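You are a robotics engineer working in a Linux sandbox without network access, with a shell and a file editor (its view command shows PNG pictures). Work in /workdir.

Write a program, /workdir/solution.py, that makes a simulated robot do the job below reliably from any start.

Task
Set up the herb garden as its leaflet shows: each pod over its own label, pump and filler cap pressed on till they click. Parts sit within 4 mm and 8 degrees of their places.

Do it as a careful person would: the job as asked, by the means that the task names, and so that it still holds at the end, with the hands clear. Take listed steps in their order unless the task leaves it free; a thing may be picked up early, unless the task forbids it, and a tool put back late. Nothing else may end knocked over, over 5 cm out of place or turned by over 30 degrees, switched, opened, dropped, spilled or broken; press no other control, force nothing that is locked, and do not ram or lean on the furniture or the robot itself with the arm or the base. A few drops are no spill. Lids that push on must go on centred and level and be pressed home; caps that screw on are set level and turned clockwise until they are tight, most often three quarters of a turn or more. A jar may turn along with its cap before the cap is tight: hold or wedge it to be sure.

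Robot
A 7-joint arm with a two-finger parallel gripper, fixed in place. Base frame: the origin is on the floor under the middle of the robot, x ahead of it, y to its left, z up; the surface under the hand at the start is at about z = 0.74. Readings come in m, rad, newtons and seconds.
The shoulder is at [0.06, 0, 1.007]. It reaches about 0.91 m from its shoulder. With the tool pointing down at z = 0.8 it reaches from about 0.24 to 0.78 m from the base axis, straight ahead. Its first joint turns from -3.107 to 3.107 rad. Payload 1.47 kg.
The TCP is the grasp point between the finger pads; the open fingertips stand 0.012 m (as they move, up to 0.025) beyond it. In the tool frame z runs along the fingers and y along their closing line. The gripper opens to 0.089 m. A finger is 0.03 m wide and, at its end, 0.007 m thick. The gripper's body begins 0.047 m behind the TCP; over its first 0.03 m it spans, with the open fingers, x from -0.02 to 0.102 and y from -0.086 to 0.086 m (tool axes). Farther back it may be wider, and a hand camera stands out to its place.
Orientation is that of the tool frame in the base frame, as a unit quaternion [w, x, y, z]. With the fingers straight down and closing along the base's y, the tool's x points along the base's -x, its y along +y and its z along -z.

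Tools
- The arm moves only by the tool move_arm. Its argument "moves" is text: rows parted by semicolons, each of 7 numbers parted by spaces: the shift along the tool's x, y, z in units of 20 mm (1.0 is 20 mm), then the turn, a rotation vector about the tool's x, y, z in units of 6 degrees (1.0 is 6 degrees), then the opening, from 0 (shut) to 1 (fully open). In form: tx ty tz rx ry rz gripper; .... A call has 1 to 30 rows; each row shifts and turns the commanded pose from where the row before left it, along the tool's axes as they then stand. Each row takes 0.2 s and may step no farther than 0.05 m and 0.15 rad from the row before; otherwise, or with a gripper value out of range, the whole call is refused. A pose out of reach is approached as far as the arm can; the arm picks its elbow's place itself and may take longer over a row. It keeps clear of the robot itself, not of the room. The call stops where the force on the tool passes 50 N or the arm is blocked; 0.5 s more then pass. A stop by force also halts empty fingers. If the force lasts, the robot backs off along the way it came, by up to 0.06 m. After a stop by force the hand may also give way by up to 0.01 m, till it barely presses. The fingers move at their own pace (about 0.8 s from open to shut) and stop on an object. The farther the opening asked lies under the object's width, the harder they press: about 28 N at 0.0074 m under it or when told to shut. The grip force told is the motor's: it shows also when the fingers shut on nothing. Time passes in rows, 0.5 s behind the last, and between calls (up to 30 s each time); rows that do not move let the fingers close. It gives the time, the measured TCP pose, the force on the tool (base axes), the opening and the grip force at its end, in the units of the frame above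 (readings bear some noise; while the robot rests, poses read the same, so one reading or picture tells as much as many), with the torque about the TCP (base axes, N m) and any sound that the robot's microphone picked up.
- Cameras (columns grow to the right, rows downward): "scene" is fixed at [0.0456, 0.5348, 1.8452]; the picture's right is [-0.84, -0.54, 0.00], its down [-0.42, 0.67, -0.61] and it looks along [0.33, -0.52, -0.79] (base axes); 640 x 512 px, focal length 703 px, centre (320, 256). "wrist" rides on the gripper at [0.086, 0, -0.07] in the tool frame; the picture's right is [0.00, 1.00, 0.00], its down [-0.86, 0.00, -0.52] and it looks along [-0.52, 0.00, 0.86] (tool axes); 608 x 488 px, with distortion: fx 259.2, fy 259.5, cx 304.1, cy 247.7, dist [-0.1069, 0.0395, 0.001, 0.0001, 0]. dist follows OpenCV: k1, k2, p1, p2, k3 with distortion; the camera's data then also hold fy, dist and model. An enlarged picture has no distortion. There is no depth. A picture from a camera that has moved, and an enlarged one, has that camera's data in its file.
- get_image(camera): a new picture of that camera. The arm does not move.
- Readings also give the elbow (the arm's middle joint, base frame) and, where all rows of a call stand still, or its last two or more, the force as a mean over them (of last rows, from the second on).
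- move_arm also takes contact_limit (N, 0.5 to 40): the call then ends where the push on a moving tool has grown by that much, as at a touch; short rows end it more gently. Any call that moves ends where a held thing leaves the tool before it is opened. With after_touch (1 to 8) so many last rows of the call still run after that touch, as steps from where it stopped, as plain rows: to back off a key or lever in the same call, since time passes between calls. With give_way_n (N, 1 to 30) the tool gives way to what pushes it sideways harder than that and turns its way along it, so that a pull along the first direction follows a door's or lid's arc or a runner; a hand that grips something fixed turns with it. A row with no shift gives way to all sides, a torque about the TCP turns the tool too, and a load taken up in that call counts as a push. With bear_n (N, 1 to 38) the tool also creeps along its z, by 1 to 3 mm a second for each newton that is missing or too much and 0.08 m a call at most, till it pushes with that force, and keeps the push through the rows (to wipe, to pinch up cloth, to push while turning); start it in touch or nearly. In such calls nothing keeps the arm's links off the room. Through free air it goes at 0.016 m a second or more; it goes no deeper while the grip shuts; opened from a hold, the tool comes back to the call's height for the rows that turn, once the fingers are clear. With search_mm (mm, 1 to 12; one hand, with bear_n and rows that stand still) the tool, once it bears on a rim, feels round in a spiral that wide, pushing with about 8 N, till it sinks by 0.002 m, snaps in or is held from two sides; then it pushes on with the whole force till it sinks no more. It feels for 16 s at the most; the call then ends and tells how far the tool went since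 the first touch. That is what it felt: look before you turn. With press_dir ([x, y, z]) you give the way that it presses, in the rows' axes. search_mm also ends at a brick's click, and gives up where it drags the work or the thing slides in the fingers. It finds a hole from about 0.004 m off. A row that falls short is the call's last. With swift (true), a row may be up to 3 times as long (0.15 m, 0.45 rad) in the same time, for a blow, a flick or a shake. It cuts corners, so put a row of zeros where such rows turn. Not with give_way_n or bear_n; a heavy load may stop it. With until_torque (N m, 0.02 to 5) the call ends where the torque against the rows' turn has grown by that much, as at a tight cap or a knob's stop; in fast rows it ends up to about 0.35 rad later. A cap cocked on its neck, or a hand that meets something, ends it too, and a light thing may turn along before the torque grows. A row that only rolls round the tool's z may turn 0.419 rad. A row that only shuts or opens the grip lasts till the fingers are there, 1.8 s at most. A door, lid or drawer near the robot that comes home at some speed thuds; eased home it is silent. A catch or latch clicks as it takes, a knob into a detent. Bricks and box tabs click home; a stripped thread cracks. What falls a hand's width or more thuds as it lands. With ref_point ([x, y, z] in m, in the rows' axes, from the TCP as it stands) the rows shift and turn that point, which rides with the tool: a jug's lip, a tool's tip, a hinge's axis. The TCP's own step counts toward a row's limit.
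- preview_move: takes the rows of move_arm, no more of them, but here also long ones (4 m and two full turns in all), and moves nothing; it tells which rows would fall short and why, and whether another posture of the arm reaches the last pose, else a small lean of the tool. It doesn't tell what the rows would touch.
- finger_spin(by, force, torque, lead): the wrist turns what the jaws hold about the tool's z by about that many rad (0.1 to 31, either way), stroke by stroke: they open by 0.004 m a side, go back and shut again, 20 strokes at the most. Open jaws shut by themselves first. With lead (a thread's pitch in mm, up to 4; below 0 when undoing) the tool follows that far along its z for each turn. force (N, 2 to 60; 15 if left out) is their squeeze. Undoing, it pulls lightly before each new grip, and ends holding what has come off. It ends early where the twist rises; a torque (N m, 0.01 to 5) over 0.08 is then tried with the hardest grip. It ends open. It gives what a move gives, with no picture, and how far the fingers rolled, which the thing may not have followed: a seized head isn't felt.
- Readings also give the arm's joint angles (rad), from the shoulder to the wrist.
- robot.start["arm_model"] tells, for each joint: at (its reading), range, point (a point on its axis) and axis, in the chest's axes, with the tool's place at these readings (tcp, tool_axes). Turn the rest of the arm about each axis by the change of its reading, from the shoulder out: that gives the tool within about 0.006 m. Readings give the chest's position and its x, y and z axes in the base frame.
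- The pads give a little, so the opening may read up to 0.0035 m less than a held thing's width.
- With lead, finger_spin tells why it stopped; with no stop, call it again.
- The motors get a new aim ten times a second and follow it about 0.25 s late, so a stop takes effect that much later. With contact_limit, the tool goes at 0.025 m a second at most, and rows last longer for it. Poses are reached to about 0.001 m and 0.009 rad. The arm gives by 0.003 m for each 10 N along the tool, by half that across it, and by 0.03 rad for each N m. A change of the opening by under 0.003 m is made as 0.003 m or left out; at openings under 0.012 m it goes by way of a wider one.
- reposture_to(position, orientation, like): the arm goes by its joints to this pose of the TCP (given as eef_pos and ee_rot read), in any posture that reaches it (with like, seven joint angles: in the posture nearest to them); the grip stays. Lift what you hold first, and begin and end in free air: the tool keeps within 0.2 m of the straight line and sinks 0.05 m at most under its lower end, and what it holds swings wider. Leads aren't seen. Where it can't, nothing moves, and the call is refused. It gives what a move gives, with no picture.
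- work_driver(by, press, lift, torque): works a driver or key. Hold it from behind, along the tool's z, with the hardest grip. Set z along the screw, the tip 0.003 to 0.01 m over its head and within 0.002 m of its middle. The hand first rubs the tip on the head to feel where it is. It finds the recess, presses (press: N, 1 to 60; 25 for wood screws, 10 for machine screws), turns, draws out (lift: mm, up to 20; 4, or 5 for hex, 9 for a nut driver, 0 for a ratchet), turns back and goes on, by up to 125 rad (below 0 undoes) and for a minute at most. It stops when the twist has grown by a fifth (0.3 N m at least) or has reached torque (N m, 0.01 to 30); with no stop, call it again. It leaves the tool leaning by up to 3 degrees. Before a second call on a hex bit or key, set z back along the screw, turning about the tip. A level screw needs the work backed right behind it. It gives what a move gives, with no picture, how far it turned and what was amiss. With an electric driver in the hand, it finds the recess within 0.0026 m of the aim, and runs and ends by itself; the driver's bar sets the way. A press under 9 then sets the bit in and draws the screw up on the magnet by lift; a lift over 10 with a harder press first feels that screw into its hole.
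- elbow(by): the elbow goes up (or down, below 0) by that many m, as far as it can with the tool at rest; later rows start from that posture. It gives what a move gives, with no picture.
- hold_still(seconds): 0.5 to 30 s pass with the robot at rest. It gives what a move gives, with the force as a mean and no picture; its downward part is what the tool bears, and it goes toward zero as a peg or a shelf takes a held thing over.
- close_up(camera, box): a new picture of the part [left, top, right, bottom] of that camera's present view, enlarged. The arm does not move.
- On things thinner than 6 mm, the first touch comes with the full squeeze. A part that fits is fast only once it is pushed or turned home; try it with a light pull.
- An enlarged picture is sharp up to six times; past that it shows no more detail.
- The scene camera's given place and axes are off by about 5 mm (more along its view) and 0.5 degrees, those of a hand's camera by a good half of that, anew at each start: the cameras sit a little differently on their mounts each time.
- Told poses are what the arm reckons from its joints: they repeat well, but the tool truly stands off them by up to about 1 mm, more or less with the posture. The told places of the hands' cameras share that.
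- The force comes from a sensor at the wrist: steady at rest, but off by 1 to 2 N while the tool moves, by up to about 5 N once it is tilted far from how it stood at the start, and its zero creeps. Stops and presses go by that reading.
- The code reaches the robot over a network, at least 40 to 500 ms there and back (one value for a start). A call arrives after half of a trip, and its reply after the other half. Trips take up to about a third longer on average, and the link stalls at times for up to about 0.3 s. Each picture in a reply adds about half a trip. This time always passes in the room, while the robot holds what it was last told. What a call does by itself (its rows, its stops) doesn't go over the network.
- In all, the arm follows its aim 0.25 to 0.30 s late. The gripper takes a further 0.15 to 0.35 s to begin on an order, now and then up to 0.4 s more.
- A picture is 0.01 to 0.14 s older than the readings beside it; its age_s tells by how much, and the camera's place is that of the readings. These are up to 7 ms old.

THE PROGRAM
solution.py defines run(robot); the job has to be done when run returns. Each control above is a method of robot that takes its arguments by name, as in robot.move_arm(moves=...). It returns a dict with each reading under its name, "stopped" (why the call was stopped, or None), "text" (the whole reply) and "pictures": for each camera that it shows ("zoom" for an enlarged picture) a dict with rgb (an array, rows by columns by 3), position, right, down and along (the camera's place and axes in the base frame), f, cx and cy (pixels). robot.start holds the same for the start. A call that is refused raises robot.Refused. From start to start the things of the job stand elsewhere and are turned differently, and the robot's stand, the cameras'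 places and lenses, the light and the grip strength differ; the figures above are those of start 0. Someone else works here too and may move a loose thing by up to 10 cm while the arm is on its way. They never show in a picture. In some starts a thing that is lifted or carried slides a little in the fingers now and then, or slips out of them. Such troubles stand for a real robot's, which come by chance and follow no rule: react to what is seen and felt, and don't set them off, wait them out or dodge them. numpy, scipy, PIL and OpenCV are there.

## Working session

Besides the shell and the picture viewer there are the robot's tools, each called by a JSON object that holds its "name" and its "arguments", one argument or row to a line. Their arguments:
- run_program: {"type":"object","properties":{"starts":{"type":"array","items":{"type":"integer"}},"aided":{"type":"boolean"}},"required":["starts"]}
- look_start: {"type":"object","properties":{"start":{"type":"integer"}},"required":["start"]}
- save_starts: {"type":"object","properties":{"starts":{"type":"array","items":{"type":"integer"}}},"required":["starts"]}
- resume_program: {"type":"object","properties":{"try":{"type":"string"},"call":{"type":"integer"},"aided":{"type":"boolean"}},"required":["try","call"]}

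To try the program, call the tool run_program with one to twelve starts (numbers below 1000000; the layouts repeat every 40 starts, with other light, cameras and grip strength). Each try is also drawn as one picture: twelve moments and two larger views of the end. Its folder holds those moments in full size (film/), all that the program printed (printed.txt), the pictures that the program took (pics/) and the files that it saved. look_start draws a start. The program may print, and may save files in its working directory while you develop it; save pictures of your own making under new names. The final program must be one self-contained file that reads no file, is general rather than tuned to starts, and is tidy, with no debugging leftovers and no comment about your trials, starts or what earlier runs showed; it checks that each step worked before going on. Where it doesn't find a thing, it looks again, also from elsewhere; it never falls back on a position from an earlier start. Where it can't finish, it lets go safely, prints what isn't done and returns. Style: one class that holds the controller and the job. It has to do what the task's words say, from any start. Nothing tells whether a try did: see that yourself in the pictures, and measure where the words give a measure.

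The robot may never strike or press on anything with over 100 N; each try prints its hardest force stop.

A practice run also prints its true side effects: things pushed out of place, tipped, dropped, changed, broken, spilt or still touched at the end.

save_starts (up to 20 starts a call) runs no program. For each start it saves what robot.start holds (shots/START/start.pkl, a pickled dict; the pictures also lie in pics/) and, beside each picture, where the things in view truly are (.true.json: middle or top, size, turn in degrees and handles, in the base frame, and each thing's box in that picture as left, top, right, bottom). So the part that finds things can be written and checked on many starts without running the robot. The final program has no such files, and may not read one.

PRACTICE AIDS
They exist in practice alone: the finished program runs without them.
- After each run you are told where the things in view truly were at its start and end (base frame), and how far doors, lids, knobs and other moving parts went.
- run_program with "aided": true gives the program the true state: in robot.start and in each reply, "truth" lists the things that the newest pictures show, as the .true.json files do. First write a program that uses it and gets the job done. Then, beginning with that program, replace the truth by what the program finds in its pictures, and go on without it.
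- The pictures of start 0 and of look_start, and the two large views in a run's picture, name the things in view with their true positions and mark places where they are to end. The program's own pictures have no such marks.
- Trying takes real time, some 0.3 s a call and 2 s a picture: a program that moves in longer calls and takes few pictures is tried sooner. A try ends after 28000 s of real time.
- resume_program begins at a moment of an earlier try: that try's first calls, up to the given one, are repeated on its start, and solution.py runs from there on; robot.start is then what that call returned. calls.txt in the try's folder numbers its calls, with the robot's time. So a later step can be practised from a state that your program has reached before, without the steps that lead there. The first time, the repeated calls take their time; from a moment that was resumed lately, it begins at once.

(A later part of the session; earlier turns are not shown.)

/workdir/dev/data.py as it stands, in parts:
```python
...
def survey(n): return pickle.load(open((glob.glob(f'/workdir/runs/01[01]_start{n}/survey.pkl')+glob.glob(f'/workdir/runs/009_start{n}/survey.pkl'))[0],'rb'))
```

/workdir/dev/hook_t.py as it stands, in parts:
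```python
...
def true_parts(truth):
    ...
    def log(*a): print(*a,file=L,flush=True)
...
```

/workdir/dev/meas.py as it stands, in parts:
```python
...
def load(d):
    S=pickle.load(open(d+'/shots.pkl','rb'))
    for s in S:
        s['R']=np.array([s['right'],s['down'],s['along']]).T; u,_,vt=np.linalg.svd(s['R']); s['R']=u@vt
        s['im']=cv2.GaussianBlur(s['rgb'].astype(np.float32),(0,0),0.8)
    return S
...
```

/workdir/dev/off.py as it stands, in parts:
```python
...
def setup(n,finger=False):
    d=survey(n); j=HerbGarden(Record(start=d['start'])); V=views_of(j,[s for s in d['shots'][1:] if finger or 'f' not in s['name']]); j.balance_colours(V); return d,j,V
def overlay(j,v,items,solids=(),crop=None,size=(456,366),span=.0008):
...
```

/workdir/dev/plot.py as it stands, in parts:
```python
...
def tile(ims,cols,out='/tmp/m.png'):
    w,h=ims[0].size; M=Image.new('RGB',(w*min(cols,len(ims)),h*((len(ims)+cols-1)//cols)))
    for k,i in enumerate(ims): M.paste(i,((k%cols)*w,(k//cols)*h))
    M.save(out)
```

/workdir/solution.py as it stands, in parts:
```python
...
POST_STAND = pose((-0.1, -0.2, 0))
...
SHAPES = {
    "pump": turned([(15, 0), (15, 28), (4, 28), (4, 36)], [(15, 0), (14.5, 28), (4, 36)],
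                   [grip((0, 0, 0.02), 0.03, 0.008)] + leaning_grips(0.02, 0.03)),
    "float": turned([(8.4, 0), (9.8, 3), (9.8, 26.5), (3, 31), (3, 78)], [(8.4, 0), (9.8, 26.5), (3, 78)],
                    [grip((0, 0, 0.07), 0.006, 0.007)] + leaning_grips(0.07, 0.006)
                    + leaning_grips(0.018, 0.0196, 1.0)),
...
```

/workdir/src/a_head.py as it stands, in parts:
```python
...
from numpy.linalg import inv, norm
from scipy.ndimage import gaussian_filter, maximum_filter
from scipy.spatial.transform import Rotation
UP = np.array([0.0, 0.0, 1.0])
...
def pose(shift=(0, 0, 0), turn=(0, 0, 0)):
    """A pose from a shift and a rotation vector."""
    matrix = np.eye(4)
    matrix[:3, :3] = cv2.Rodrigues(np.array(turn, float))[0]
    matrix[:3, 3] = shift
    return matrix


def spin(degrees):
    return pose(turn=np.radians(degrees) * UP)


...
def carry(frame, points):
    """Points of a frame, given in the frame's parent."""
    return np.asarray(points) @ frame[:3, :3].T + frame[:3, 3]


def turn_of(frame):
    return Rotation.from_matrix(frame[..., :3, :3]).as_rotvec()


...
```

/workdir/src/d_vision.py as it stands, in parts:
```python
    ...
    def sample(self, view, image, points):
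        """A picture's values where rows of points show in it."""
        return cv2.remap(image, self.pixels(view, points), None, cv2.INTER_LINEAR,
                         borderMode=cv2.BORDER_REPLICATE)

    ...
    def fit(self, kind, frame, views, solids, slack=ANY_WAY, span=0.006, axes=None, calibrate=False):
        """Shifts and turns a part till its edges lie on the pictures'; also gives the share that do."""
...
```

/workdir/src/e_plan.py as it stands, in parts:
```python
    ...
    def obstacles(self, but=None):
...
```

```bash
cd /workdir; cat src/d_vision.py; for f in off data plot truth sm; do echo "#### $f"; cat dev/$f.py; done; cat /tmp/t3.py /tmp/t2.py
```

```text
    # ---- Seeing ----

    def view_of(self, picture):
        told = np.eye(4)
        told[:3] = np.array([picture[key] for key in ("right", "down", "along", "position")]).T
        return Record(rgb=cv2.GaussianBlur(picture["rgb"].astype(np.float32), (0, 0), 0.9), told=told,
                      f=picture["f"], centre=np.array([picture["cx"], picture["cy"]]) - 0.5,
                      hand=placed(self.tool, finger_solids(self.width) + HAND_BODY[:1]))

    def pixels(self, view, points):
        local = carry(inv(view.told @ self.correction), points)
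        return (view.f * local[..., :2] / np.maximum(local[..., 2:], 1e-3) + view.centre).astype(np.float32)

    def sample(self, view, image, points):
        """A picture's values where rows of points show in it."""
        return cv2.remap(image, self.pixels(view, points), None, cv2.INTER_LINEAR,
                         borderMode=cv2.BORDER_REPLICATE)

    def in_sight(self, view, points, solids):
        pixels = self.pixels(view, points)
        inside = ((pixels > 4) & (pixels < np.array(view.rgb.shape[1::-1]) - 5)).all(1)
        inside[inside] = ~hidden(points[inside], (view.told @ self.correction)[:3, 3], solids + view.hand)
        return inside

    def likeness(self, colours, kind):
        """How much colours look like those of a part, from 0 to 1."""
        middle, spread = np.float32(SHAPES[kind].tint)
        return 1 / (1 + (((tints(colours) - self.balance - middle) / spread) ** 2).sum(-1) ** 3)

    def balance_colours(self, views):
        """Takes the colour cast from the white things and the wooden board, which fill the views."""
        values = np.vstack([tints(view.rgb[::4, ::4]).reshape(-1, 3) for view in views])
        values = values[(abs(values[:, 1]) < 0.13) & (values[:, 2] > np.median(values[:, 2]) - 0.4)]
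        whites = np.arange(-0.3, 0.7, 0.01)
        counts = [[np.count_nonzero(abs(values[:, 0] - white - more) < 0.05) for white in whites]
                  for more in (0, 0.46)]
        white = whites[np.prod(counts, 0, float).argmax()]
        board = values[abs(values[:, 0] - white - 0.46) < 0.1]
        self.balance = np.float32(np.median(board, 0) - (0.46, 0, 0))

    def edges_seen(self, view, kind, frame, solids):
        """A part's edges in a view: places, directions, normals, shades and the side the part is on."""
        shape, eye = SHAPES[kind], (inv(frame) @ view.told @ self.correction)[:3, 3]
        edges = np.vstack([shape.edges, flanks(shape.profile, eye)])
        edges = edges[self.in_sight(view, carry(frame, edges[:, :3]), solids)]
        edges = edges[~hidden(edges[:, :3], eye, shape.core)]
        places, directions, shades = edges[:, :3], edges[:, 3:6], edges[:, 6]
        normals = unit(np.cross(eye - places, directions))
        left, right = (hidden(2 * (places + offset * normals) - eye, eye, shape.core)
                       for offset in (0.0015, -0.0015))
        return (carry(frame, places), directions @ frame[:3, :3].T, normals @ frame[:3, :3].T,
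                shades, left.astype(float) - right)

    def measure(self, view, kind, frame, solids, span):
        """How far, along their normals, the picture shows a part's edges from where they are expected."""
        places, directions, normals, shades, sides = self.edges_seen(view, kind, frame, solids)
        if not len(places):
            return np.empty((0, 9))
        pixel = norm(places - view.told[:3, 3], axis=1) / view.f
        step = np.maximum(span / 8, 0.7 * pixel)
        shifts = np.outer(step, np.arange(-13, 14))
        across = places[:, None] + shifts[..., None] * normals[:, None]
        colours = np.mean([self.sample(view, view.rgb, across + (along * pixel[:, None] * directions)[:, None])
                           for along in (-2, 0, 2)], 0)
        rise = (2 * (colours[:, 4:-2] - colours[:, 2:-4]) + colours[:, 5:-1] - colours[:, 1:-5]) / 3
        slope = norm(rise, axis=2)
        contrast = slope / (colours[:, 3:-3].mean(2) + 40)
        like = self.likeness(colours, kind)
        fitting = 1 + 2 * np.maximum(sides[:, None] * (like[:, 6:] - like[:, :-6]), -0.4)
        peaks = (slope >= np.roll(slope, 1, 1)) & (slope > np.roll(slope, -1, 1)) & (contrast > 0.025)
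        peaks[:, [0, -1]] = False
        merit = (peaks * (rise[..., 2] * shades[:, None] >= 0) * np.minimum(contrast, 0.5) ** 0.5 * fitting
                 * np.exp(-(shifts[:, 3:-3] / (span + 1.5 * pixel[:, None])) ** 2))
        rows, best = np.arange(len(places)), np.clip(merit.argmax(1), 1, 19)
        before, top, after = (slope[rows, best + beside] for beside in (-1, 0, 1))
        between = np.clip(0.5 * (before - after) / np.minimum(before - 2 * top + after, -1e-6), -1, 1)
        offsets = np.where(merit.max(1) > 0.01, (best - 10 + between) * step, 1.0)
        return np.c_[places, normals, offsets, pixel, sides]

    def fit(self, kind, frame, views, solids, slack=ANY_WAY, span=0.006, axes=None, calibrate=False):
        """Shifts and turns a part till its edges lie on the pictures'; also gives the share that do."""
        axes = frame @ pose(SHAPES[kind].middle) if axes is None else axes
        stiffness = 1 / np.r_[slack, np.repeat([0.003, 0.006] if calibrate else 1e-7, 6 // (1 + calibrate))] ** 2
        relative, correction, total = inv(axes) @ frame, self.correction, np.zeros(12)
        for span in np.geomspace(span, 0.0008, 6):
            slopes, found = [], [self.measure(view, kind, frame, solids, span) for view in views]
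            for view, edges in zip(views, found):
                slopes.append(np.hstack([sign * np.c_[edges[:, 3:6] @ base[:3, :3], np.cross(
                    edges[:, :3] - base[:3, 3], edges[:, 3:6]) @ base[:3, :3]]
                    for sign, base in ((1, axes @ pose(total[:3])), (-1, view.told))]))
            slopes, (offsets, pixel) = np.vstack(slopes), np.vstack(found)[:, 6:8].T
            noise, step = 0.0003 + 0.6 * pixel, np.zeros(12)
            for _ in range(5):
                misses = offsets - slopes @ step
                weights = (0.4 / noise / (1 + (misses / (noise + span / 2)) ** 2)) ** 2
                step = np.linalg.solve(slopes.T * weights @ slopes + np.diag(stiffness),
                                       slopes.T @ (weights * offsets) - stiffness * total)
            total += step
            frame = axes @ pose(total[:3], total[3:6]) @ relative
            self.correction = correction @ pose(total[6:9], total[9:])
        return frame, np.count_nonzero(abs(misses) < 1.5 * noise) / (len(misses) + 5)

    def agreement(self, kind, frame, views, solids, shifts=np.zeros((1, 3))):
        """How much more a part's colour shows inside its outline than outside, for each shift."""
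        depths = (0.0015, 0.004) if SHAPES[kind].radius < 0.1 else (0.003, 0.009)
        total, count = np.zeros(len(shifts)), 10
        for view in views:
            places, _, normals, _, sides = self.edges_seen(view, kind, frame, solids)
            places, inward = places[sides != 0] + shifts[:, None], (normals * sides[:, None])[sides != 0]
            count += len(inward)
            for depth, sign in product(depths if len(inward) else (), (1, -1)):
                total += sign * self.sample(view, self.map_of(view, kind), places + sign * depth * inward).sum(1) / 2
        return total / count

    def map_of(self, view, kind):
        maps = view.__dict__.setdefault("maps", {})
        if kind not in maps:
            maps[kind] = self.likeness(view.rgb, kind)
        return maps[kind]

    def spots(self, kind, views, area):
        """Places about a frame where the views agree on a patch of the part's colour, best first."""
        shape = SHAPES[kind]
        grid = carry(area, np.mgrid[-0.34:0.26:0.004, -0.52:0.52:0.004, 0.005:0.1:0.015].T)
        rows = grid.reshape(-1, *grid.shape[2:])
        votes, voters = np.zeros(rows.shape[:2]), 0.7
        for view in views:
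            pixels = self.pixels(view, rows)
            inside = ((pixels > 0) & (pixels < view.rgb.shape[1::-1])).all(-1)
            votes += inside * self.sample(view, self.map_of(view, kind), rows)
            voters += inside
        votes, size = (votes / voters).reshape(grid.shape[:3]), min(shape.radius, 0.07) / 0.004
        votes = gaussian_filter(votes, (0, size / 3, size / 3)) - gaussian_filter(votes, (0, size, size))
        peaks = (votes == maximum_filter(votes, (5, size, size))) & (votes > 0.02)
        return grid[peaks][np.argsort(-votes[peaks])]

    def poses_near(self, kind, spot, turns, views, solids):
        """A part's likeliest poses round a spot, out of those that rest on what lies beneath it."""
        shape = SHAPES[kind]
        below = spot - np.outer(np.arange(0.002, 0.12, 0.002), UP)
        ground = max(below[distance(below, solids) < 0, 2], default=BOARD_LEVEL)
        steps = (0.008 * np.mgrid[-5:6, -5:6, 0:1] if shape.radius > 0.1 else
                 np.mgrid[-0.009:0.01:0.003, -0.009:0.01:0.003, -0.006:0.007:0.006])
        shifts, rated = steps.reshape(3, -1).T, []
        views = [view for view in views if self.in_sight(view, spot[None], []).any()]
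        for turn in turns:
            frame = turn @ pose(-shape.middle)
            frame[:3, 3] += (*spot[:2], ground - carry(frame, shape.edges[:, :3])[:, 2].min())
            scores = self.agreement(kind, frame, views, solids, shifts)
            rated.append((scores.max(), pose(shifts[scores.argmax()]) @ frame))
        return [frame for _, frame in sorted(rated, key=lambda pair: -pair[0])[:4]]

    def recognise(self, kind, spot, views, solids):
        """The best fit of a part at a spot: upright if that fits well, else leaning or lying."""
        shape, best = SHAPES[kind], Record(quality=0, frame=None)
        upright = [spin(yaw) for yaw in range(0, 360 // len(shape.turns), 5 if len(shape.turns) == 1 else 15)]
        fallen = [spin(yaw) @ pitch(tilt) for tilt in (20, 45, 65, 88) for yaw in range(0, 360, 24)]
        for turns in (upright, fallen + [pitch(180)])[:1 + (len(shape.turns) > 1)]:
            for frame in self.poses_near(kind, spot, turns, views, solids):
                frame, support = self.fit(kind, frame, views, solids, span=0.006)
                agreement = self.agreement(kind, frame, views, solids)[0]
                found = Record(frame=frame, support=support, agreement=agreement, quality=support * agreement)
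                best = max(best, found, key=lambda option: option.quality)
            if best.quality > 0.99:
                break
        return best
#### off
import sys,time; sys.path.insert(0,'/workdir/dev')
from data import *
from plot import *
exec(''.join(open('/workdir/src/'+f+'.py').read() for f in 'a_head b_parts b_class c_motion d_vision e_plan f_job'.split())); exec(open('/workdir/dev/truth.py').read())
np.set_printoptions(suppress=True,linewidth=170)
def views_of(j,shots):
    V=[]
    for s in shots:
        j.tool=s['tool']; j.width=s['w']; v=j.view_of(s); v.name=s['name']; v.raw=s['rgb']; V.append(v)
    return V
def setup(n,finger=False):
    d=survey(n); j=HerbGarden(Record(start=d['start'])); V=views_of(j,[s for s in d['shots'][1:] if finger or 'f' not in s['name']]); j.balance_colours(V); return d,j,V
def overlay(j,v,items,solids=(),crop=None,size=(456,366),span=.0008):
    P=[]
    for kind,frame in items:
        m=j.measure(v,kind,frame,list(solids),span)
        P+=[(p,abs(o)<1.5*(.0003+.6*px),sd) for p,o,px,sd in zip(j.pixels(v,m[:,:3]),m[:,6],m[:,7],m[:,8])]
    im=Image.fromarray(v.raw); b=(0,0,*im.size)
    if crop and P:
        q=np.array([p[0] for p in P]); c=(q.min(0)+q.max(0))/2; h=max(np.ptp(q,axis=0)*[size[1]/size[0],1])/2*crop+3; w=h*size[0]/size[1]; b=(c[0]-w,c[1]-h,c[0]+w,c[1]+h)
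    im=im.transform(size,Image.EXTENT,b,Image.BICUBIC); dr=ImageDraw.Draw(im); k=size[0]/(b[2]-b[0])
    for p,ok,sd in P:
        u,w=(p+.5-b[:2])*k; dr.rectangle([u-1,w-1,u,w],fill=((0,255,0) if sd else (0,255,255)) if ok else (255,0,255))
    return im
def label(im,t): ImageDraw.Draw(im).text((2,2),t,fill=(255,0,255)); return im
#### data
import pickle,glob
def survey(n): return pickle.load(open((glob.glob(f'/workdir/runs/01[01]_start{n}/survey.pkl')+glob.glob(f'/workdir/runs/009_start{n}/survey.pkl'))[0],'rb'))
#### plot
import numpy as np
from PIL import Image, ImageDraw
def scatter(series,xr,yr,size=(700,600),step=.5):
    im=Image.new('RGB',size,'white'); d=ImageDraw.Draw(im)
    X=lambda x:(x-xr[0])/(xr[1]-xr[0])*size[0]; Y=lambda y:(yr[1]-y)/(yr[1]-yr[0])*size[1]
    for x in np.arange(np.ceil(xr[0]/step)*step,xr[1],step): d.line([X(x),0,X(x),size[1]],fill=(220,220,220)); d.text((X(x),size[1]-12),f'{x:.2g}',fill='black')
    for y in np.arange(np.ceil(yr[0]/step)*step,yr[1],step): d.line([0,Y(y),size[0],Y(y)],fill=(220,220,220)); d.text((0,Y(y)),f'{y:.2g}',fill='black')
    for i,(name,c,x,y) in enumerate(series):
        d.text((size[0]-60,12*i),name,fill=c)
        for a,b in zip(X(x),Y(y)): d.rectangle([a,b,a+1,b+1],fill=c)
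    return im
def tile(ims,cols,out='/tmp/m.png'):
    w,h=ims[0].size; M=Image.new('RGB',(w*min(cols,len(ims)),h*((len(ims)+cols-1)//cols)))
    for k,i in enumerate(ims): M.paste(i,((k%cols)*w,(k//cols)*h))
    M.save(out)
#### truth

KIND={'level float':'float','planter deck':'deck','grow basket':'basket','basil pod':'basil','sage pod':'sage','dill pod':'dill','sprouting dome':'dome','lamp post':'post','grow lamp':'lamp','water pump':'pump','filler cap':'cap'}
def true_parts(truth):
    out=[]
    for t in truth:
        k=KIND.get(t['name'])
        if k is None: continue
        c=np.array(t['centre']); h=t['size'][2]
        F=pose(c)
        if k=='deck': F=F@spin(t['yaw']+90)
        if k=='post': F=F@spin(t['yaw']+90)
        if k=='lamp': F=F@spin(t['yaw']+90)@pose((.039,0,0))
        if t['tilt']>2: F=F@pitch(t['tilt'])
        F=F@pose((0,0,-h/2))
        if t['tilt']<=2: F[2,3]=t['foot_top_z'][0]
        out.append(Record(kind=k,frame=F,tilt=t['tilt'],centre=c,seated=False))
    return out
#### sm
import sys,pickle,numpy as np
from PIL import Image, ImageDraw
S=pickle.load(open(sys.argv[1],'rb')); S=S['shots'] if isinstance(S,dict) else S; cols=int(sys.argv[2]); sc=float(sys.argv[3]); names=sys.argv[4:]
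sel=[(i,s) for n in names for i,s in enumerate(S) if s['name']==n or str(i)==n] if names else list(enumerate(S))
w,h=int(608*sc),int(488*sc)
M=Image.new('RGB',(w*cols,h*((len(sel)+cols-1)//cols)))
for k,(i,s) in enumerate(sel):
    im=Image.fromarray(s['rgb']).resize((w,h),Image.LANCZOS); ImageDraw.Draw(im).text((2,2),f"{i} {s['name']} {s['f']:.0f}",fill=(255,0,255)); M.paste(im,((k%cols)*w,(k//cols)*h))
M.save('/tmp/m.png')
exec(open('/workdir/dev/off.py').read())
H={'pump':.036,'float':.078,'deck':.026,'basket':.05,'dome':.031,'cap':.016,'post':.19,'lamp':.028}
res=[]
for n in eval(sys.argv[1]):
    d,j,V=setup(n); T=d['tank']; TP=true_parts(d['truth'])
    F,q=j.fit('tank',T,V,[],LEVEL,.004,calibrate=True); j.bench=F
    j.parts=[Record(kind='tank',frame=F),Record(kind='post',frame=F@POST_STAND)]; S=j.obstacles()
    for kind in sys.argv[2].split(','):
        t=time.time(); tr=[p for p in TP if p.kind==kind]; sp=j.spots(kind,V,F)[:len(tr)+2]; o=[]
        for s in sp:
            r=j.recognise(kind,s,V,S)
            if r.frame is None: o.append('none'); continue
            c=carry(r.frame,[-.039*(kind=='lamp'),0,H.get(kind,.055)/2]); p=min(tr,key=lambda p:norm(p.centre-c)); e=norm(p.centre-c)
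            ye=np.degrees(turn_of(inv(p.frame)@r.frame)[2]) if kind in('deck','lamp') else 0
            o.append((f"[{e*1e3:.1f}mm t{tilt_of(r.frame):.0f}/{p.tilt} y{ye:.0f}" if e<.02 else "[--")+f" s{r.support:.2f} a{r.agreement:.2f}]")
        print(n,kind,' '.join(o),f'{time.time()-t:.1f}s',flush=True)
exec(open('/workdir/dev/off.py').read())
rng=np.random.default_rng(0); ims=[]
for n in range(20):
    d,j,V=setup(n); T=d['tank']; t=time.time()
    S=placed(T,[box((-.11,-.09),(-.21,-.19),(0,.19))])
    F,q=j.fit('tank',T@pose(rng.uniform(-.003,.003,3)*(1,1,0),(0,0,rng.uniform(-.02,.02))),V,S,LEVEL,.008,calibrate=True)
    c1=j.correction
    F,q=j.fit('tank',F,V,S,LEVEL,.003,calibrate=True)
    e=inv(T)@F; print(n,j.balance.round(2),(e[:3,3]*1e3).round(2),np.degrees(turn_of(e)).round(2),round(q,2),'cam',(j.correction[:3,3]*1e3).round(1),np.degrees(turn_of(j.correction)).round(2),((j.correction-c1)[:3,3]*1e3).round(1),round(time.time()-t,2),j.agreement('tank',F,V,S).round(2))
    if n in(1,17): ims+=[overlay(j,V[i],[('tank',F)],S,size=(608,486)) for i in(1,4)]
tile(ims,2)
```

View /workdir/start0/pics/000_scene.png

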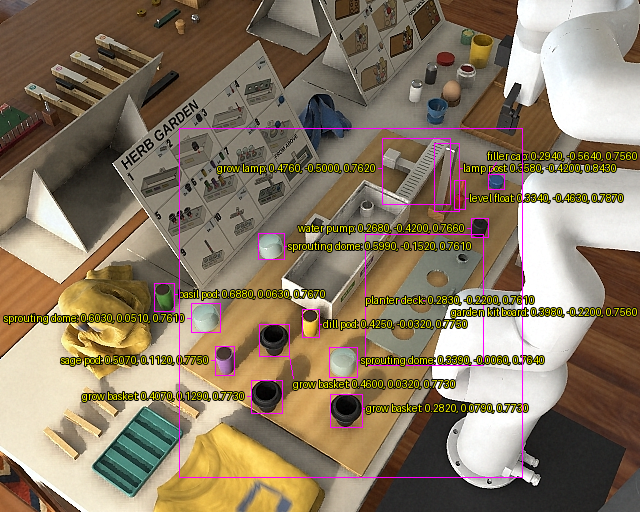

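```bash
cd /workdir; cat dev/hook_survey.py; cat dev/hook_phys.py; ls runs; python3 dev/sm.py runs/010_start1/survey.pkl 4 0.62; python3 - <<'E'
import pickle
d=pickle.load(open('/workdir/runs/010_start1/survey.pkl','rb'))
print([s['name'] for s in d['shots']]); print(d['shots'][1].keys())
for t in d['truth']: print(t['name'],t['centre'],t.get('tilt'),t.get('yaw'))
E
```

```text
class Setback(Exception): pass
def run(robot):
    import pickle,time
    j=HerbGarden.__new__(HerbGarden); j.robot=robot; j.clicked=False; j.held=None; j.opening=FULL_OPENING; j.note(robot.start)
    post=[t for t in robot.start['truth'] if t['name']=='lamp post'][0]['centre']
    tank=pose((post[0]+.1,post[1]+.2,.748))
    j.obstacles=lambda: ROBOT_COLUMN+placed(tank,TANK_SOLIDS+[BOARD,TABLE,LEAFLET,box((-.11,-.09),(-.21,-.19),(0,.19))])
    shots=[]; log=[]
    def snap(name,b,cam='wrist'):
        r=robot.close_up(camera=cam,box=b); z=dict(r['pictures']['zoom'],name=name,tool=j.tool.copy(),w=j.width); shots.append(z)
    snap('scene',[0,0,640,512],'scene')
    for k,(x,y,yaw,slant) in enumerate([(-.06,-.27,90,-10),(-.06,0,90,5),(-.06,.26,90,25),(0,.26,270,-10),(0,0,270,5),(0,-.27,270,25)]):
        R=spin(yaw)@pitch(16-slant)@DOWN
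        ray=(spin(yaw)@pitch(-slant))[:3,:3]@-UP
        goal=tank@pose(np.array([x,y,0])-.4*ray)@R@pose((-.086,0,.07))
        while j.postures(goal[None])[1][0]<.1: goal[:2,3]+=.02*unit(np.array([.42,0])-goal[:2,3])
        j.travel(goal); log.append((j.joints,j.postures(goal[None])[1]))
        snap(f'{k}',[129,35,479,315])
        if k in(1,4): snap(f'{k}f',[164,180,444,404])
    pickle.dump(dict(shots=shots,truth=robot.start['truth'],tank=tank,log=log,start={k:v for k,v in robot.start.items()}),open('survey.pkl','wb'))

KIND={'level float':'float','planter deck':'deck','grow basket':'basket','basil pod':'basil','sage pod':'sage','dill pod':'dill','sprouting dome':'dome','lamp post':'post','grow lamp':'lamp','water pump':'pump','filler cap':'cap'}
def true_parts(truth):
    out=[]
    for t in truth:
        k=KIND.get(t['name'])
        if k is None: continue
        c=np.array(t['centre']); h=t['size'][2]
        F=pose(c)
        if k=='deck': F=F@spin(t['yaw']+90)
        if k=='post': F=F@spin(t['yaw']+90)
        if k=='lamp': F=F@spin(t['yaw']+90)@pose((.039,0,0))
        if t['tilt']>2: F=F@pitch(t['tilt'])
        F=F@pose((0,0,-h/2))
        if t['tilt']<=2: F[2,3]=t['foot_top_z'][0]
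        out.append(Record(kind=k,frame=F,tilt=t['tilt'],centre=c,seated=False))
    return out
def run(robot):
    import pickle
    j=HerbGarden(robot); shots=[]; L=open('log.txt','w')
    def log(*a): print(*a,file=L,flush=True)
    note=j.note
    def n2(r):
        note(r); j.last=r
        if 'heard' in r: log('   HEARD',r['heard'],r['time_s'])
        if j.held is not None and 'truth' in r:
            T=[p for p in true_parts(r['truth']) if p.kind==j.held.kind]; P=j.tool@j.in_hand; c=carry(P,[0,0,SHAPES[j.held.kind].solids[-1][0][2,3]])
            h={'pump':.036,'float':.078,'deck':.026,'basket':.05,'dome':.031,'cap':.016,'post':.19,'lamp':.028}.get(j.held.kind,.055)
            c=carry(P,[-.039 if j.held.kind=='lamp' else 0,0,h/2])
            if T:
                p=min(T,key=lambda p:norm(p.centre-c))
                if norm(p.centre-c)>.002 or p.tilt>1: log('   off',np.round((p.centre-c)@j.tool[:3,:3]*1e3,1),p.tilt,r['time_s'],r['width'],r['stopped'])
        return r
    j.note=n2
    post=[t for t in robot.start['truth'] if t['name']=='lamp post'][0]['centre']
    j.tank=j.bench=pose((post[0]+.1,post[1]+.2,.748)); j.parts=true_parts(robot.start['truth'])
    def snap(name,b=[164,140,444,364]):
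        r=robot.close_up(camera='wrist',box=b); shots.append(dict(r['pictures']['zoom'],name=name,tool=j.tool.copy(),w=j.width,truth=r.get('truth'),in_hand=j.in_hand))
    def state(tag):
        P=inv(j.tank)@j.tool@j.in_hand
        log(tag,'part',np.round(P[:3,3]*1e3,1).tolist(),'F',j.force,'w',j.width,j.last['gripper_force'],(j.last['stopped'] or '')[:60])
    steps=[('pump',(*PEG,.008),.035,.028),('float',(*CUP,.008),.04,0),('deck',(0,0,.054),.04,0)]
    steps+=[('basket',(0,y,.022),.05,0) for y in HOLES]+[(k,(0,y,.0255),.055,0) for k,y in zip(('basil','sage','dill'),HOLES)]+[('dome',(0,y,.062),.035,0) for y in HOLES]
    steps+=[('cap',(*NECK,.06),.02,.016),('post',(*SOCKET,.008),.07,0),('lamp',(*SOCKET,.175),.035,0)]
    try:
      for k,s,lead,press in steps:
        ps=[p for p in j.parts if p.kind==k and p.tilt<2 and not p.seated]
        if not ps: continue
        p=ps[0]; seat=j.tank@pose(s); drops=[0] if k in('pump','float','deck','cap','post','lamp') else [0,.003,.006,.01]
        w=j.plan(p,seat,drops); log('====',k,w and (w.cost,w.hold.cost))
        if not w: continue
        j.travel(w.tool@pose((0,0,-.05)),w.hold.width+.01); snap(k+' pre')
        T=[q for q in true_parts(shots[-1]['truth']) if q.kind==k]
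        if not T or min(norm(q.centre-p.centre) for q in T)>.003: log('MOVED',p.centre,[q.centre for q in T]); p.seated=True; continue
        j.straight(w.tool,contact_limit=6); j.settle(w.tool)
        j.set_fingers(w.hold.width-.004); j.held=p; j.in_hand=inv(w.hold.tool)
        j.straight(raised(j.tool,.04),rests=1); state('lifted'); snap(k+' lift')
        l=j.way_to_leave(p,j.in_hand,w.hold.width,seat,drops); log('drop',l.drop)
        hover=raised(l.tool,lead); j.travel(hover); j.settle(hover); state('hover'); snap(k+' hover')
        goal=raised(l.tool,l.drop if l.drop else -.006)
        st=j.straight(goal,stride=.004,contact_limit=4); state('down')
        if st and (inv(seat)@j.tool@j.in_hand)[2,3]>.005+l.drop:
            j.send([],rests=5,bear_n=8,search_mm=4); state('search')
            st=j.straight(raised(j.tool,-.06),stride=.004,contact_limit=4); state('down')
        j.held=None; j.set_fingers(w.hold.width+.006); p.frame=seat; p.seated=True
        j.straight(j.tool@pose((0,0,-.05)),rests=1); snap(k+' left')
        if press:
            op=.012 if k=='pump' else 0
            tool=seat@pose((0,0,press+tip_reach(op)))@pose(turn=j.heading(j.tool)[0]*UP)@DOWN
            j.straight(raised(tool,.012),opening=op,rests=4); j.in_hand=inv(tool)@seat
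            j.straight(raised(tool,-.003),stride=.003,contact_limit=3); state('touch')
            for f in (5,10,15,20,25,30,38):
                j.send([],rests=5,bear_n=f); state(f'bear {f}')
                if 'heard' in j.last: break
            j.straight(raised(j.tool,.05),rests=1); snap(k+' pressed')
        log([(np.round((t['centre']-j.tank[:3,3])*1e3).tolist(),t['yaw'],t['tilt']) for t in shots[-1]['truth'] if KIND.get(t['name'])==k or 'tank' in t['name']])
    except Exception as e: log('EXC',repr(e))
    finally:
        pickle.dump(shots,open('shots.pkl','wb'))
002_start0
003_start0
004_start0
005_start0
006_start1
007_start1
008_start0
008_start2
009_start11
009_start13
010_start0
010_start1
010_start2
010_start3
010_start4
010_start5
010_start6
010_start7
010_start8
010_start9
011_start10
011_start11
011_start12
011_start14
011_start15
011_start16
011_start17
011_start18
011_start19
012_start15
012_start17
013_start14
013_start15
013_start17
013_start19
014_start17
015_start17
['scene', '0', '1', '1f', '2', '3', '4', '4f', '5']
dict_keys(['position', 'right', 'down', 'along', 'f', 'cx', 'cy', 'age_s', 'rgb', 'name', 'tool', 'w'])
level float [0.366, -0.516, 0.787] 0 25.0
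planter deck [0.317, -0.154, 0.761] 0 89.0
grow basket [0.214, 0.165, 0.773] 0 -71.0
basil pod [0.528, 0.098, 0.775] 0 -90.0
sprouting dome [0.213, 0.016, 0.764] 0 155.0
grow basket [0.632, 0.188, 0.761] 75 78.0
sage pod [0.439, 0.017, 0.775] 0 40.0
sprouting dome [0.34, 0.045, 0.764] 0 -77.0
grow basket [0.47, 0.13, 0.773] 0 -90.0
dill pod [0.577, 0.022, 0.775] 0 -79.0
sprouting dome [0.35, 0.138, 0.764] 0 95.0
lamp post [0.358, -0.37, 0.843] 0 -90.0
grow lamp [0.511, -0.479, 0.762] 0 -48.0
water pump [0.228, -0.361, 0.766] 0 24.0
filler cap [0.297, -0.398, 0.756] 0 -136.0
planter tank [0.475, -0.17, 0.778] 0 -90.0
```

View /tmp/m.png

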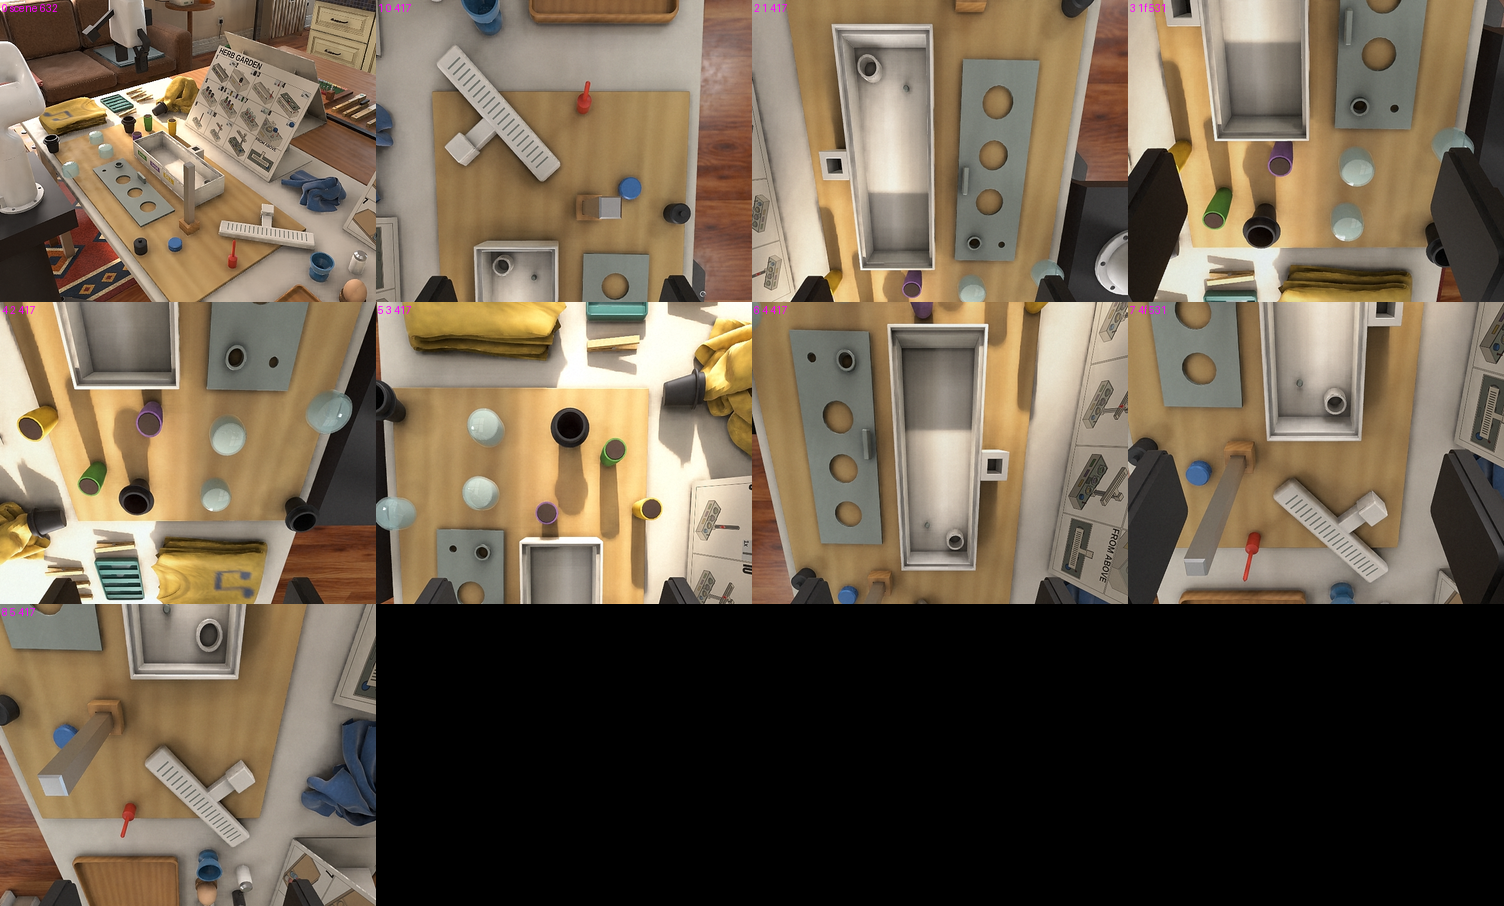

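```bash
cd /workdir
cat >> src/d_vision.py <<'E'

    def outlines(self, kind, views, area, level):
        """Level poses about a frame at which a large part's top edges match the views', best first."""
        cell, edges = 0.002, SHAPES[kind].edges
        edges = edges[abs(edges[:, 2] - level) < 0.001]
        grid = carry(area, np.mgrid[-0.45:0.3495:cell, -0.64:0.6395:cell, level:level + 1][..., 0].transpose(1, 2, 0))
        field, voters = 0, 0.5
        for view in views:
            plan = cv2.GaussianBlur(np.log(self.sample(view, view.rgb, grid) + 20), (0, 0), 0.6)
            along_x, along_y = np.gradient(plan, axis=(0, 1))
            doubled = ((along_x + 1j * along_y) ** 2).mean(2)
            pixels = self.pixels(view, grid)
            inside = ((pixels > 0) & (pixels < view.rgb.shape[1::-1])).all(-1)
            field, voters = field + inside * doubled / (abs(doubled) + 0.03 ** 2), voters + inside
        spectrum, found = fft2(gaussian_filter(field / voters, 0.7)), []
        for yaw in range(0, 360, 3):
            places, directions = carry(spin(yaw), edges[:, :3]), carry(spin(yaw), edges[:, 3:6])
            pattern = np.zeros(field.shape, np.complex64)
            np.add.at(pattern, tuple(np.round(places[:, :2] / cell).astype(int).T),
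                      -(directions[:, 0] + 1j * directions[:, 1]) ** 2)
            scores = ifft2(spectrum * fft2(pattern).conj()).real
            best = np.unravel_index(scores.argmax(), scores.shape)
            found.append((scores[best] / len(edges), yaw, grid[best] - area[:3, 3] - level * UP))
        scores = np.array([score for score, _, _ in found])
        peaks = np.flatnonzero(scores == maximum_filter(scores, 5, mode="wrap"))
        self.scores = np.sort(scores[peaks])[::-1]
        return [pose(found[peak][2]) @ area @ spin(found[peak][1]) for peak in peaks[np.argsort(-scores[peaks])]]
E
sed -i 's/^from scipy.ndimage/from scipy.fft import fft2, ifft2\nfrom scipy.ndimage/' src/a_head.py
cat > /tmp/t4.py <<'E'
exec(open('/workdir/dev/off.py').read())
for n in eval(sys.argv[1]):
    d,j,V=setup(n); T=d['tank']; TP=true_parts(d['truth'])+[Record(kind='tank',frame=T,tilt=0)]
    F,q=j.fit('tank',T,V,[],LEVEL,.004,calibrate=True); j.bench=F
    j.parts=[Record(kind='tank',frame=F),Record(kind='post',frame=F@POST_STAND)]; S=j.obstacles()
    o=[]
    for kind,level in (('tank',.0595),('deck',.006),('lamp',.016)):
        t=time.time(); p=[p for p in TP if p.kind==kind][0]
        c=j.outlines(kind,V[1:2] if kind=='tank' else V,F,level)
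        e=[inv(p.frame)@f for f in c]; k=[i for i,x in enumerate(e) if norm(x[:2,3])<.012 and abs(turn_of(x)[2])<.1]
        o.append(f"{kind} t{p.tilt} {k[:1]} {j.scores[:3].round(2)} {(e[k[0]][:2,3]*1e3).round() if k else ''}")
    print(n,' | '.join(o),round(time.time()-t,1),flush=True)
E
python3 /tmp/t4.py 'range(20)'
```

```text
0 tank t0 [0] [0.57 0.49 0.15] [0. 6.] | deck t0 [0] [0.54 0.43 0.2 ] [ 1. -4.] | lamp t0 [0] [0.6  0.46 0.38] [2. 8.] 1.0
1 tank t0 [0] [0.56 0.47 0.19] [-1.  0.] | deck t0 [0] [0.68 0.54 0.23] [2. 0.] | lamp t0 [0] [0.64 0.48 0.44] [0. 1.] 1.0
2 tank t0 [0] [0.58 0.5  0.13] [0. 0.] | deck t0 [0] [0.68 0.53 0.34] [ 2. -0.] | lamp t0 [0] [0.66 0.49 0.44] [ 0. -0.] 1.0
3 tank t0 [0] [0.59 0.51 0.15] [-0.  1.] | deck t0 [0] [0.71 0.54 0.26] [-1.  1.] | lamp t0 [0] [0.65 0.47 0.44] [1. 0.] 1.1
4 tank t0 [0] [0.59 0.51 0.14] [-1.  0.] | deck t0 [0] [0.72 0.55 0.27] [-2.  1.] | lamp t0 [0] [0.66 0.48 0.43] [0. 1.] 0.9
5 tank t0 [0] [0.56 0.48 0.14] [-0.  9.] | deck t0 [0] [0.48 0.38 0.16] [ 1. -7.] | lamp t0 [2] [0.42 0.38 0.38] [-9. -0.] 0.9
6 tank t0 [0] [0.59 0.5  0.14] [-0.  0.] | deck t0 [0] [0.71 0.54 0.26] [-1.  0.] | lamp t0 [0] [0.61 0.46 0.44] [1. 2.] 0.9
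7 tank t0 [0] [0.58 0.49 0.14] [ 1. -0.] | deck t0 [0] [0.7  0.53 0.25] [ 2. -0.] | lamp t0 [0] [0.69 0.45 0.43] [-0.  2.] 1.0
8 tank t0 [0] [0.58 0.5  0.15] [-0.  1.] | deck t0 [0] [0.72 0.56 0.26] [-1.  0.] | lamp t0 [0] [0.66 0.46 0.44] [-2.  2.] 1.0
9 tank t0 [0] [0.57 0.49 0.15] [-1.  1.] | deck t0 [0] [0.7  0.53 0.25] [-2.  1.] | lamp t0 [0] [0.63 0.45 0.43] [-3. -1.] 0.9
10 tank t0 [0] [0.56 0.47 0.13] [ 1. -1.] | deck t0 [0] [0.69 0.53 0.24] [ 2. -1.] | lamp t0 [0] [0.68 0.44 0.43] [0. 1.] 1.1
11 tank t0 [0] [0.57 0.49 0.14] [-1. -0.] | deck t0 [0] [0.66 0.52 0.25] [ 1. -1.] | lamp t0 [0] [0.66 0.46 0.43] [1. 2.] 1.0
12 tank t0 [0] [0.55 0.49 0.16] [-0.  0.] | deck t0 [0] [0.7  0.52 0.26] [-1.  0.] | lamp t0 [0] [0.66 0.5  0.45] [0. 0.] 1.0
13 tank t0 [0] [0.58 0.49 0.14] [0. 0.] | deck t0 [0] [0.71 0.53 0.27] [1. 0.] | lamp t0 [0] [0.68 0.44 0.41] [-1. -1.] 1.0
14 tank t0 [0] [0.58 0.5  0.14] [-0.  0.] | deck t0 [0] [0.7  0.54 0.34] [-1. -1.] | lamp t0 [0] [0.63 0.45 0.43] [ 1. -0.] 0.9
15 tank t0 [0] [0.54 0.48 0.14] [-0. -1.] | deck t0 [0] [0.67 0.5  0.24] [ 1. -0.] | lamp t0 [0] [0.7  0.46 0.42] [0. 0.] 0.9
16 tank t0 [0] [0.58 0.49 0.14] [-1.  0.] | deck t0 [0] [0.71 0.54 0.27] [-2. -0.] | lamp t0 [0] [0.66 0.48 0.43] [0. 1.] 0.9
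17 tank t0 [0] [0.58 0.5  0.13] [-0.  1.] | deck t0 [0] [0.72 0.55 0.27] [-1.  1.] | lamp t0 [0] [0.55 0.44 0.4 ] [ 1. -0.] 1.0
18 tank t0 [0] [0.58 0.5  0.15] [-0.  0.] | deck t0 [0] [0.7  0.52 0.24] [-1.  0.] | lamp t0 [0] [0.68 0.47 0.43] [-1. -1.] 1.0
19 tank t0 [0] [0.57 0.48 0.18] [-1.  0.] | deck t0 [0] [0.71 0.54 0.26] [-2.  0.] | lamp t0 [0] [0.66 0.48 0.43] [0. 1.] 0.9
```

```bash
cd /workdir; cat > /tmp/t5.py <<'E'
exec(open('/workdir/dev/off.py').read())
ims=[]
for n in (5,0):
    d,j,V=setup(n); T=d['tank']
    print([t for t in d['truth'] if 'tank' in t['name'] or 'post' in t['name']], T[:3,3])
    ims+=[overlay(j,V[i],[('tank',T)],[],size=(608,486),crop=1.1) for i in(1,4)]
    F,q=j.fit('tank',T,V,[],LEVEL,.004,calibrate=True); e=inv(T)@F
    print(n,(e[:3,3]*1e3).round(2),np.degrees(turn_of(e)).round(2),round(q,2),'cam',(j.correction[:3,3]*1e3).round(1),np.degrees(turn_of(j.correction)).round(2))
tile(ims,2)
E
python3 /tmp/t5.py
```

```text
[{'name': 'lamp post', 'centre': [0.408, -0.32, 0.843], 'size': [0.018, 0.018, 0.19], 'yaw': -90.0, 'tilt': 0, 'foot_top_z': [0.748, 0.938]}, {'name': 'planter tank', 'centre': [0.525, -0.12, 0.778], 'size': [0.3, 0.145, 0.06], 'yaw': -90.0, 'tilt': 0, 'foot_top_z': [0.748, 0.808]}] [ 0.508 -0.12   0.748]
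5 [-0.01  0.55 -0.21] [ 0.   -0.01 -0.  ] 0.69 cam [-0.4  1.3 -1.2] [-0.17 -0.02 -0.21]
[{'name': 'lamp post', 'centre': [0.358, -0.42, 0.843], 'size': [0.018, 0.018, 0.19], 'yaw': -90.0, 'tilt': 0, 'foot_top_z': [0.748, 0.938]}] [ 0.458 -0.22   0.748]
0 [ 0.4  -4.11 -0.14] [-0.   -0.01 -0.04] 0.81 cam [ 0.5  1.9 -5.5] [-0.08  0.05  0.32]
```

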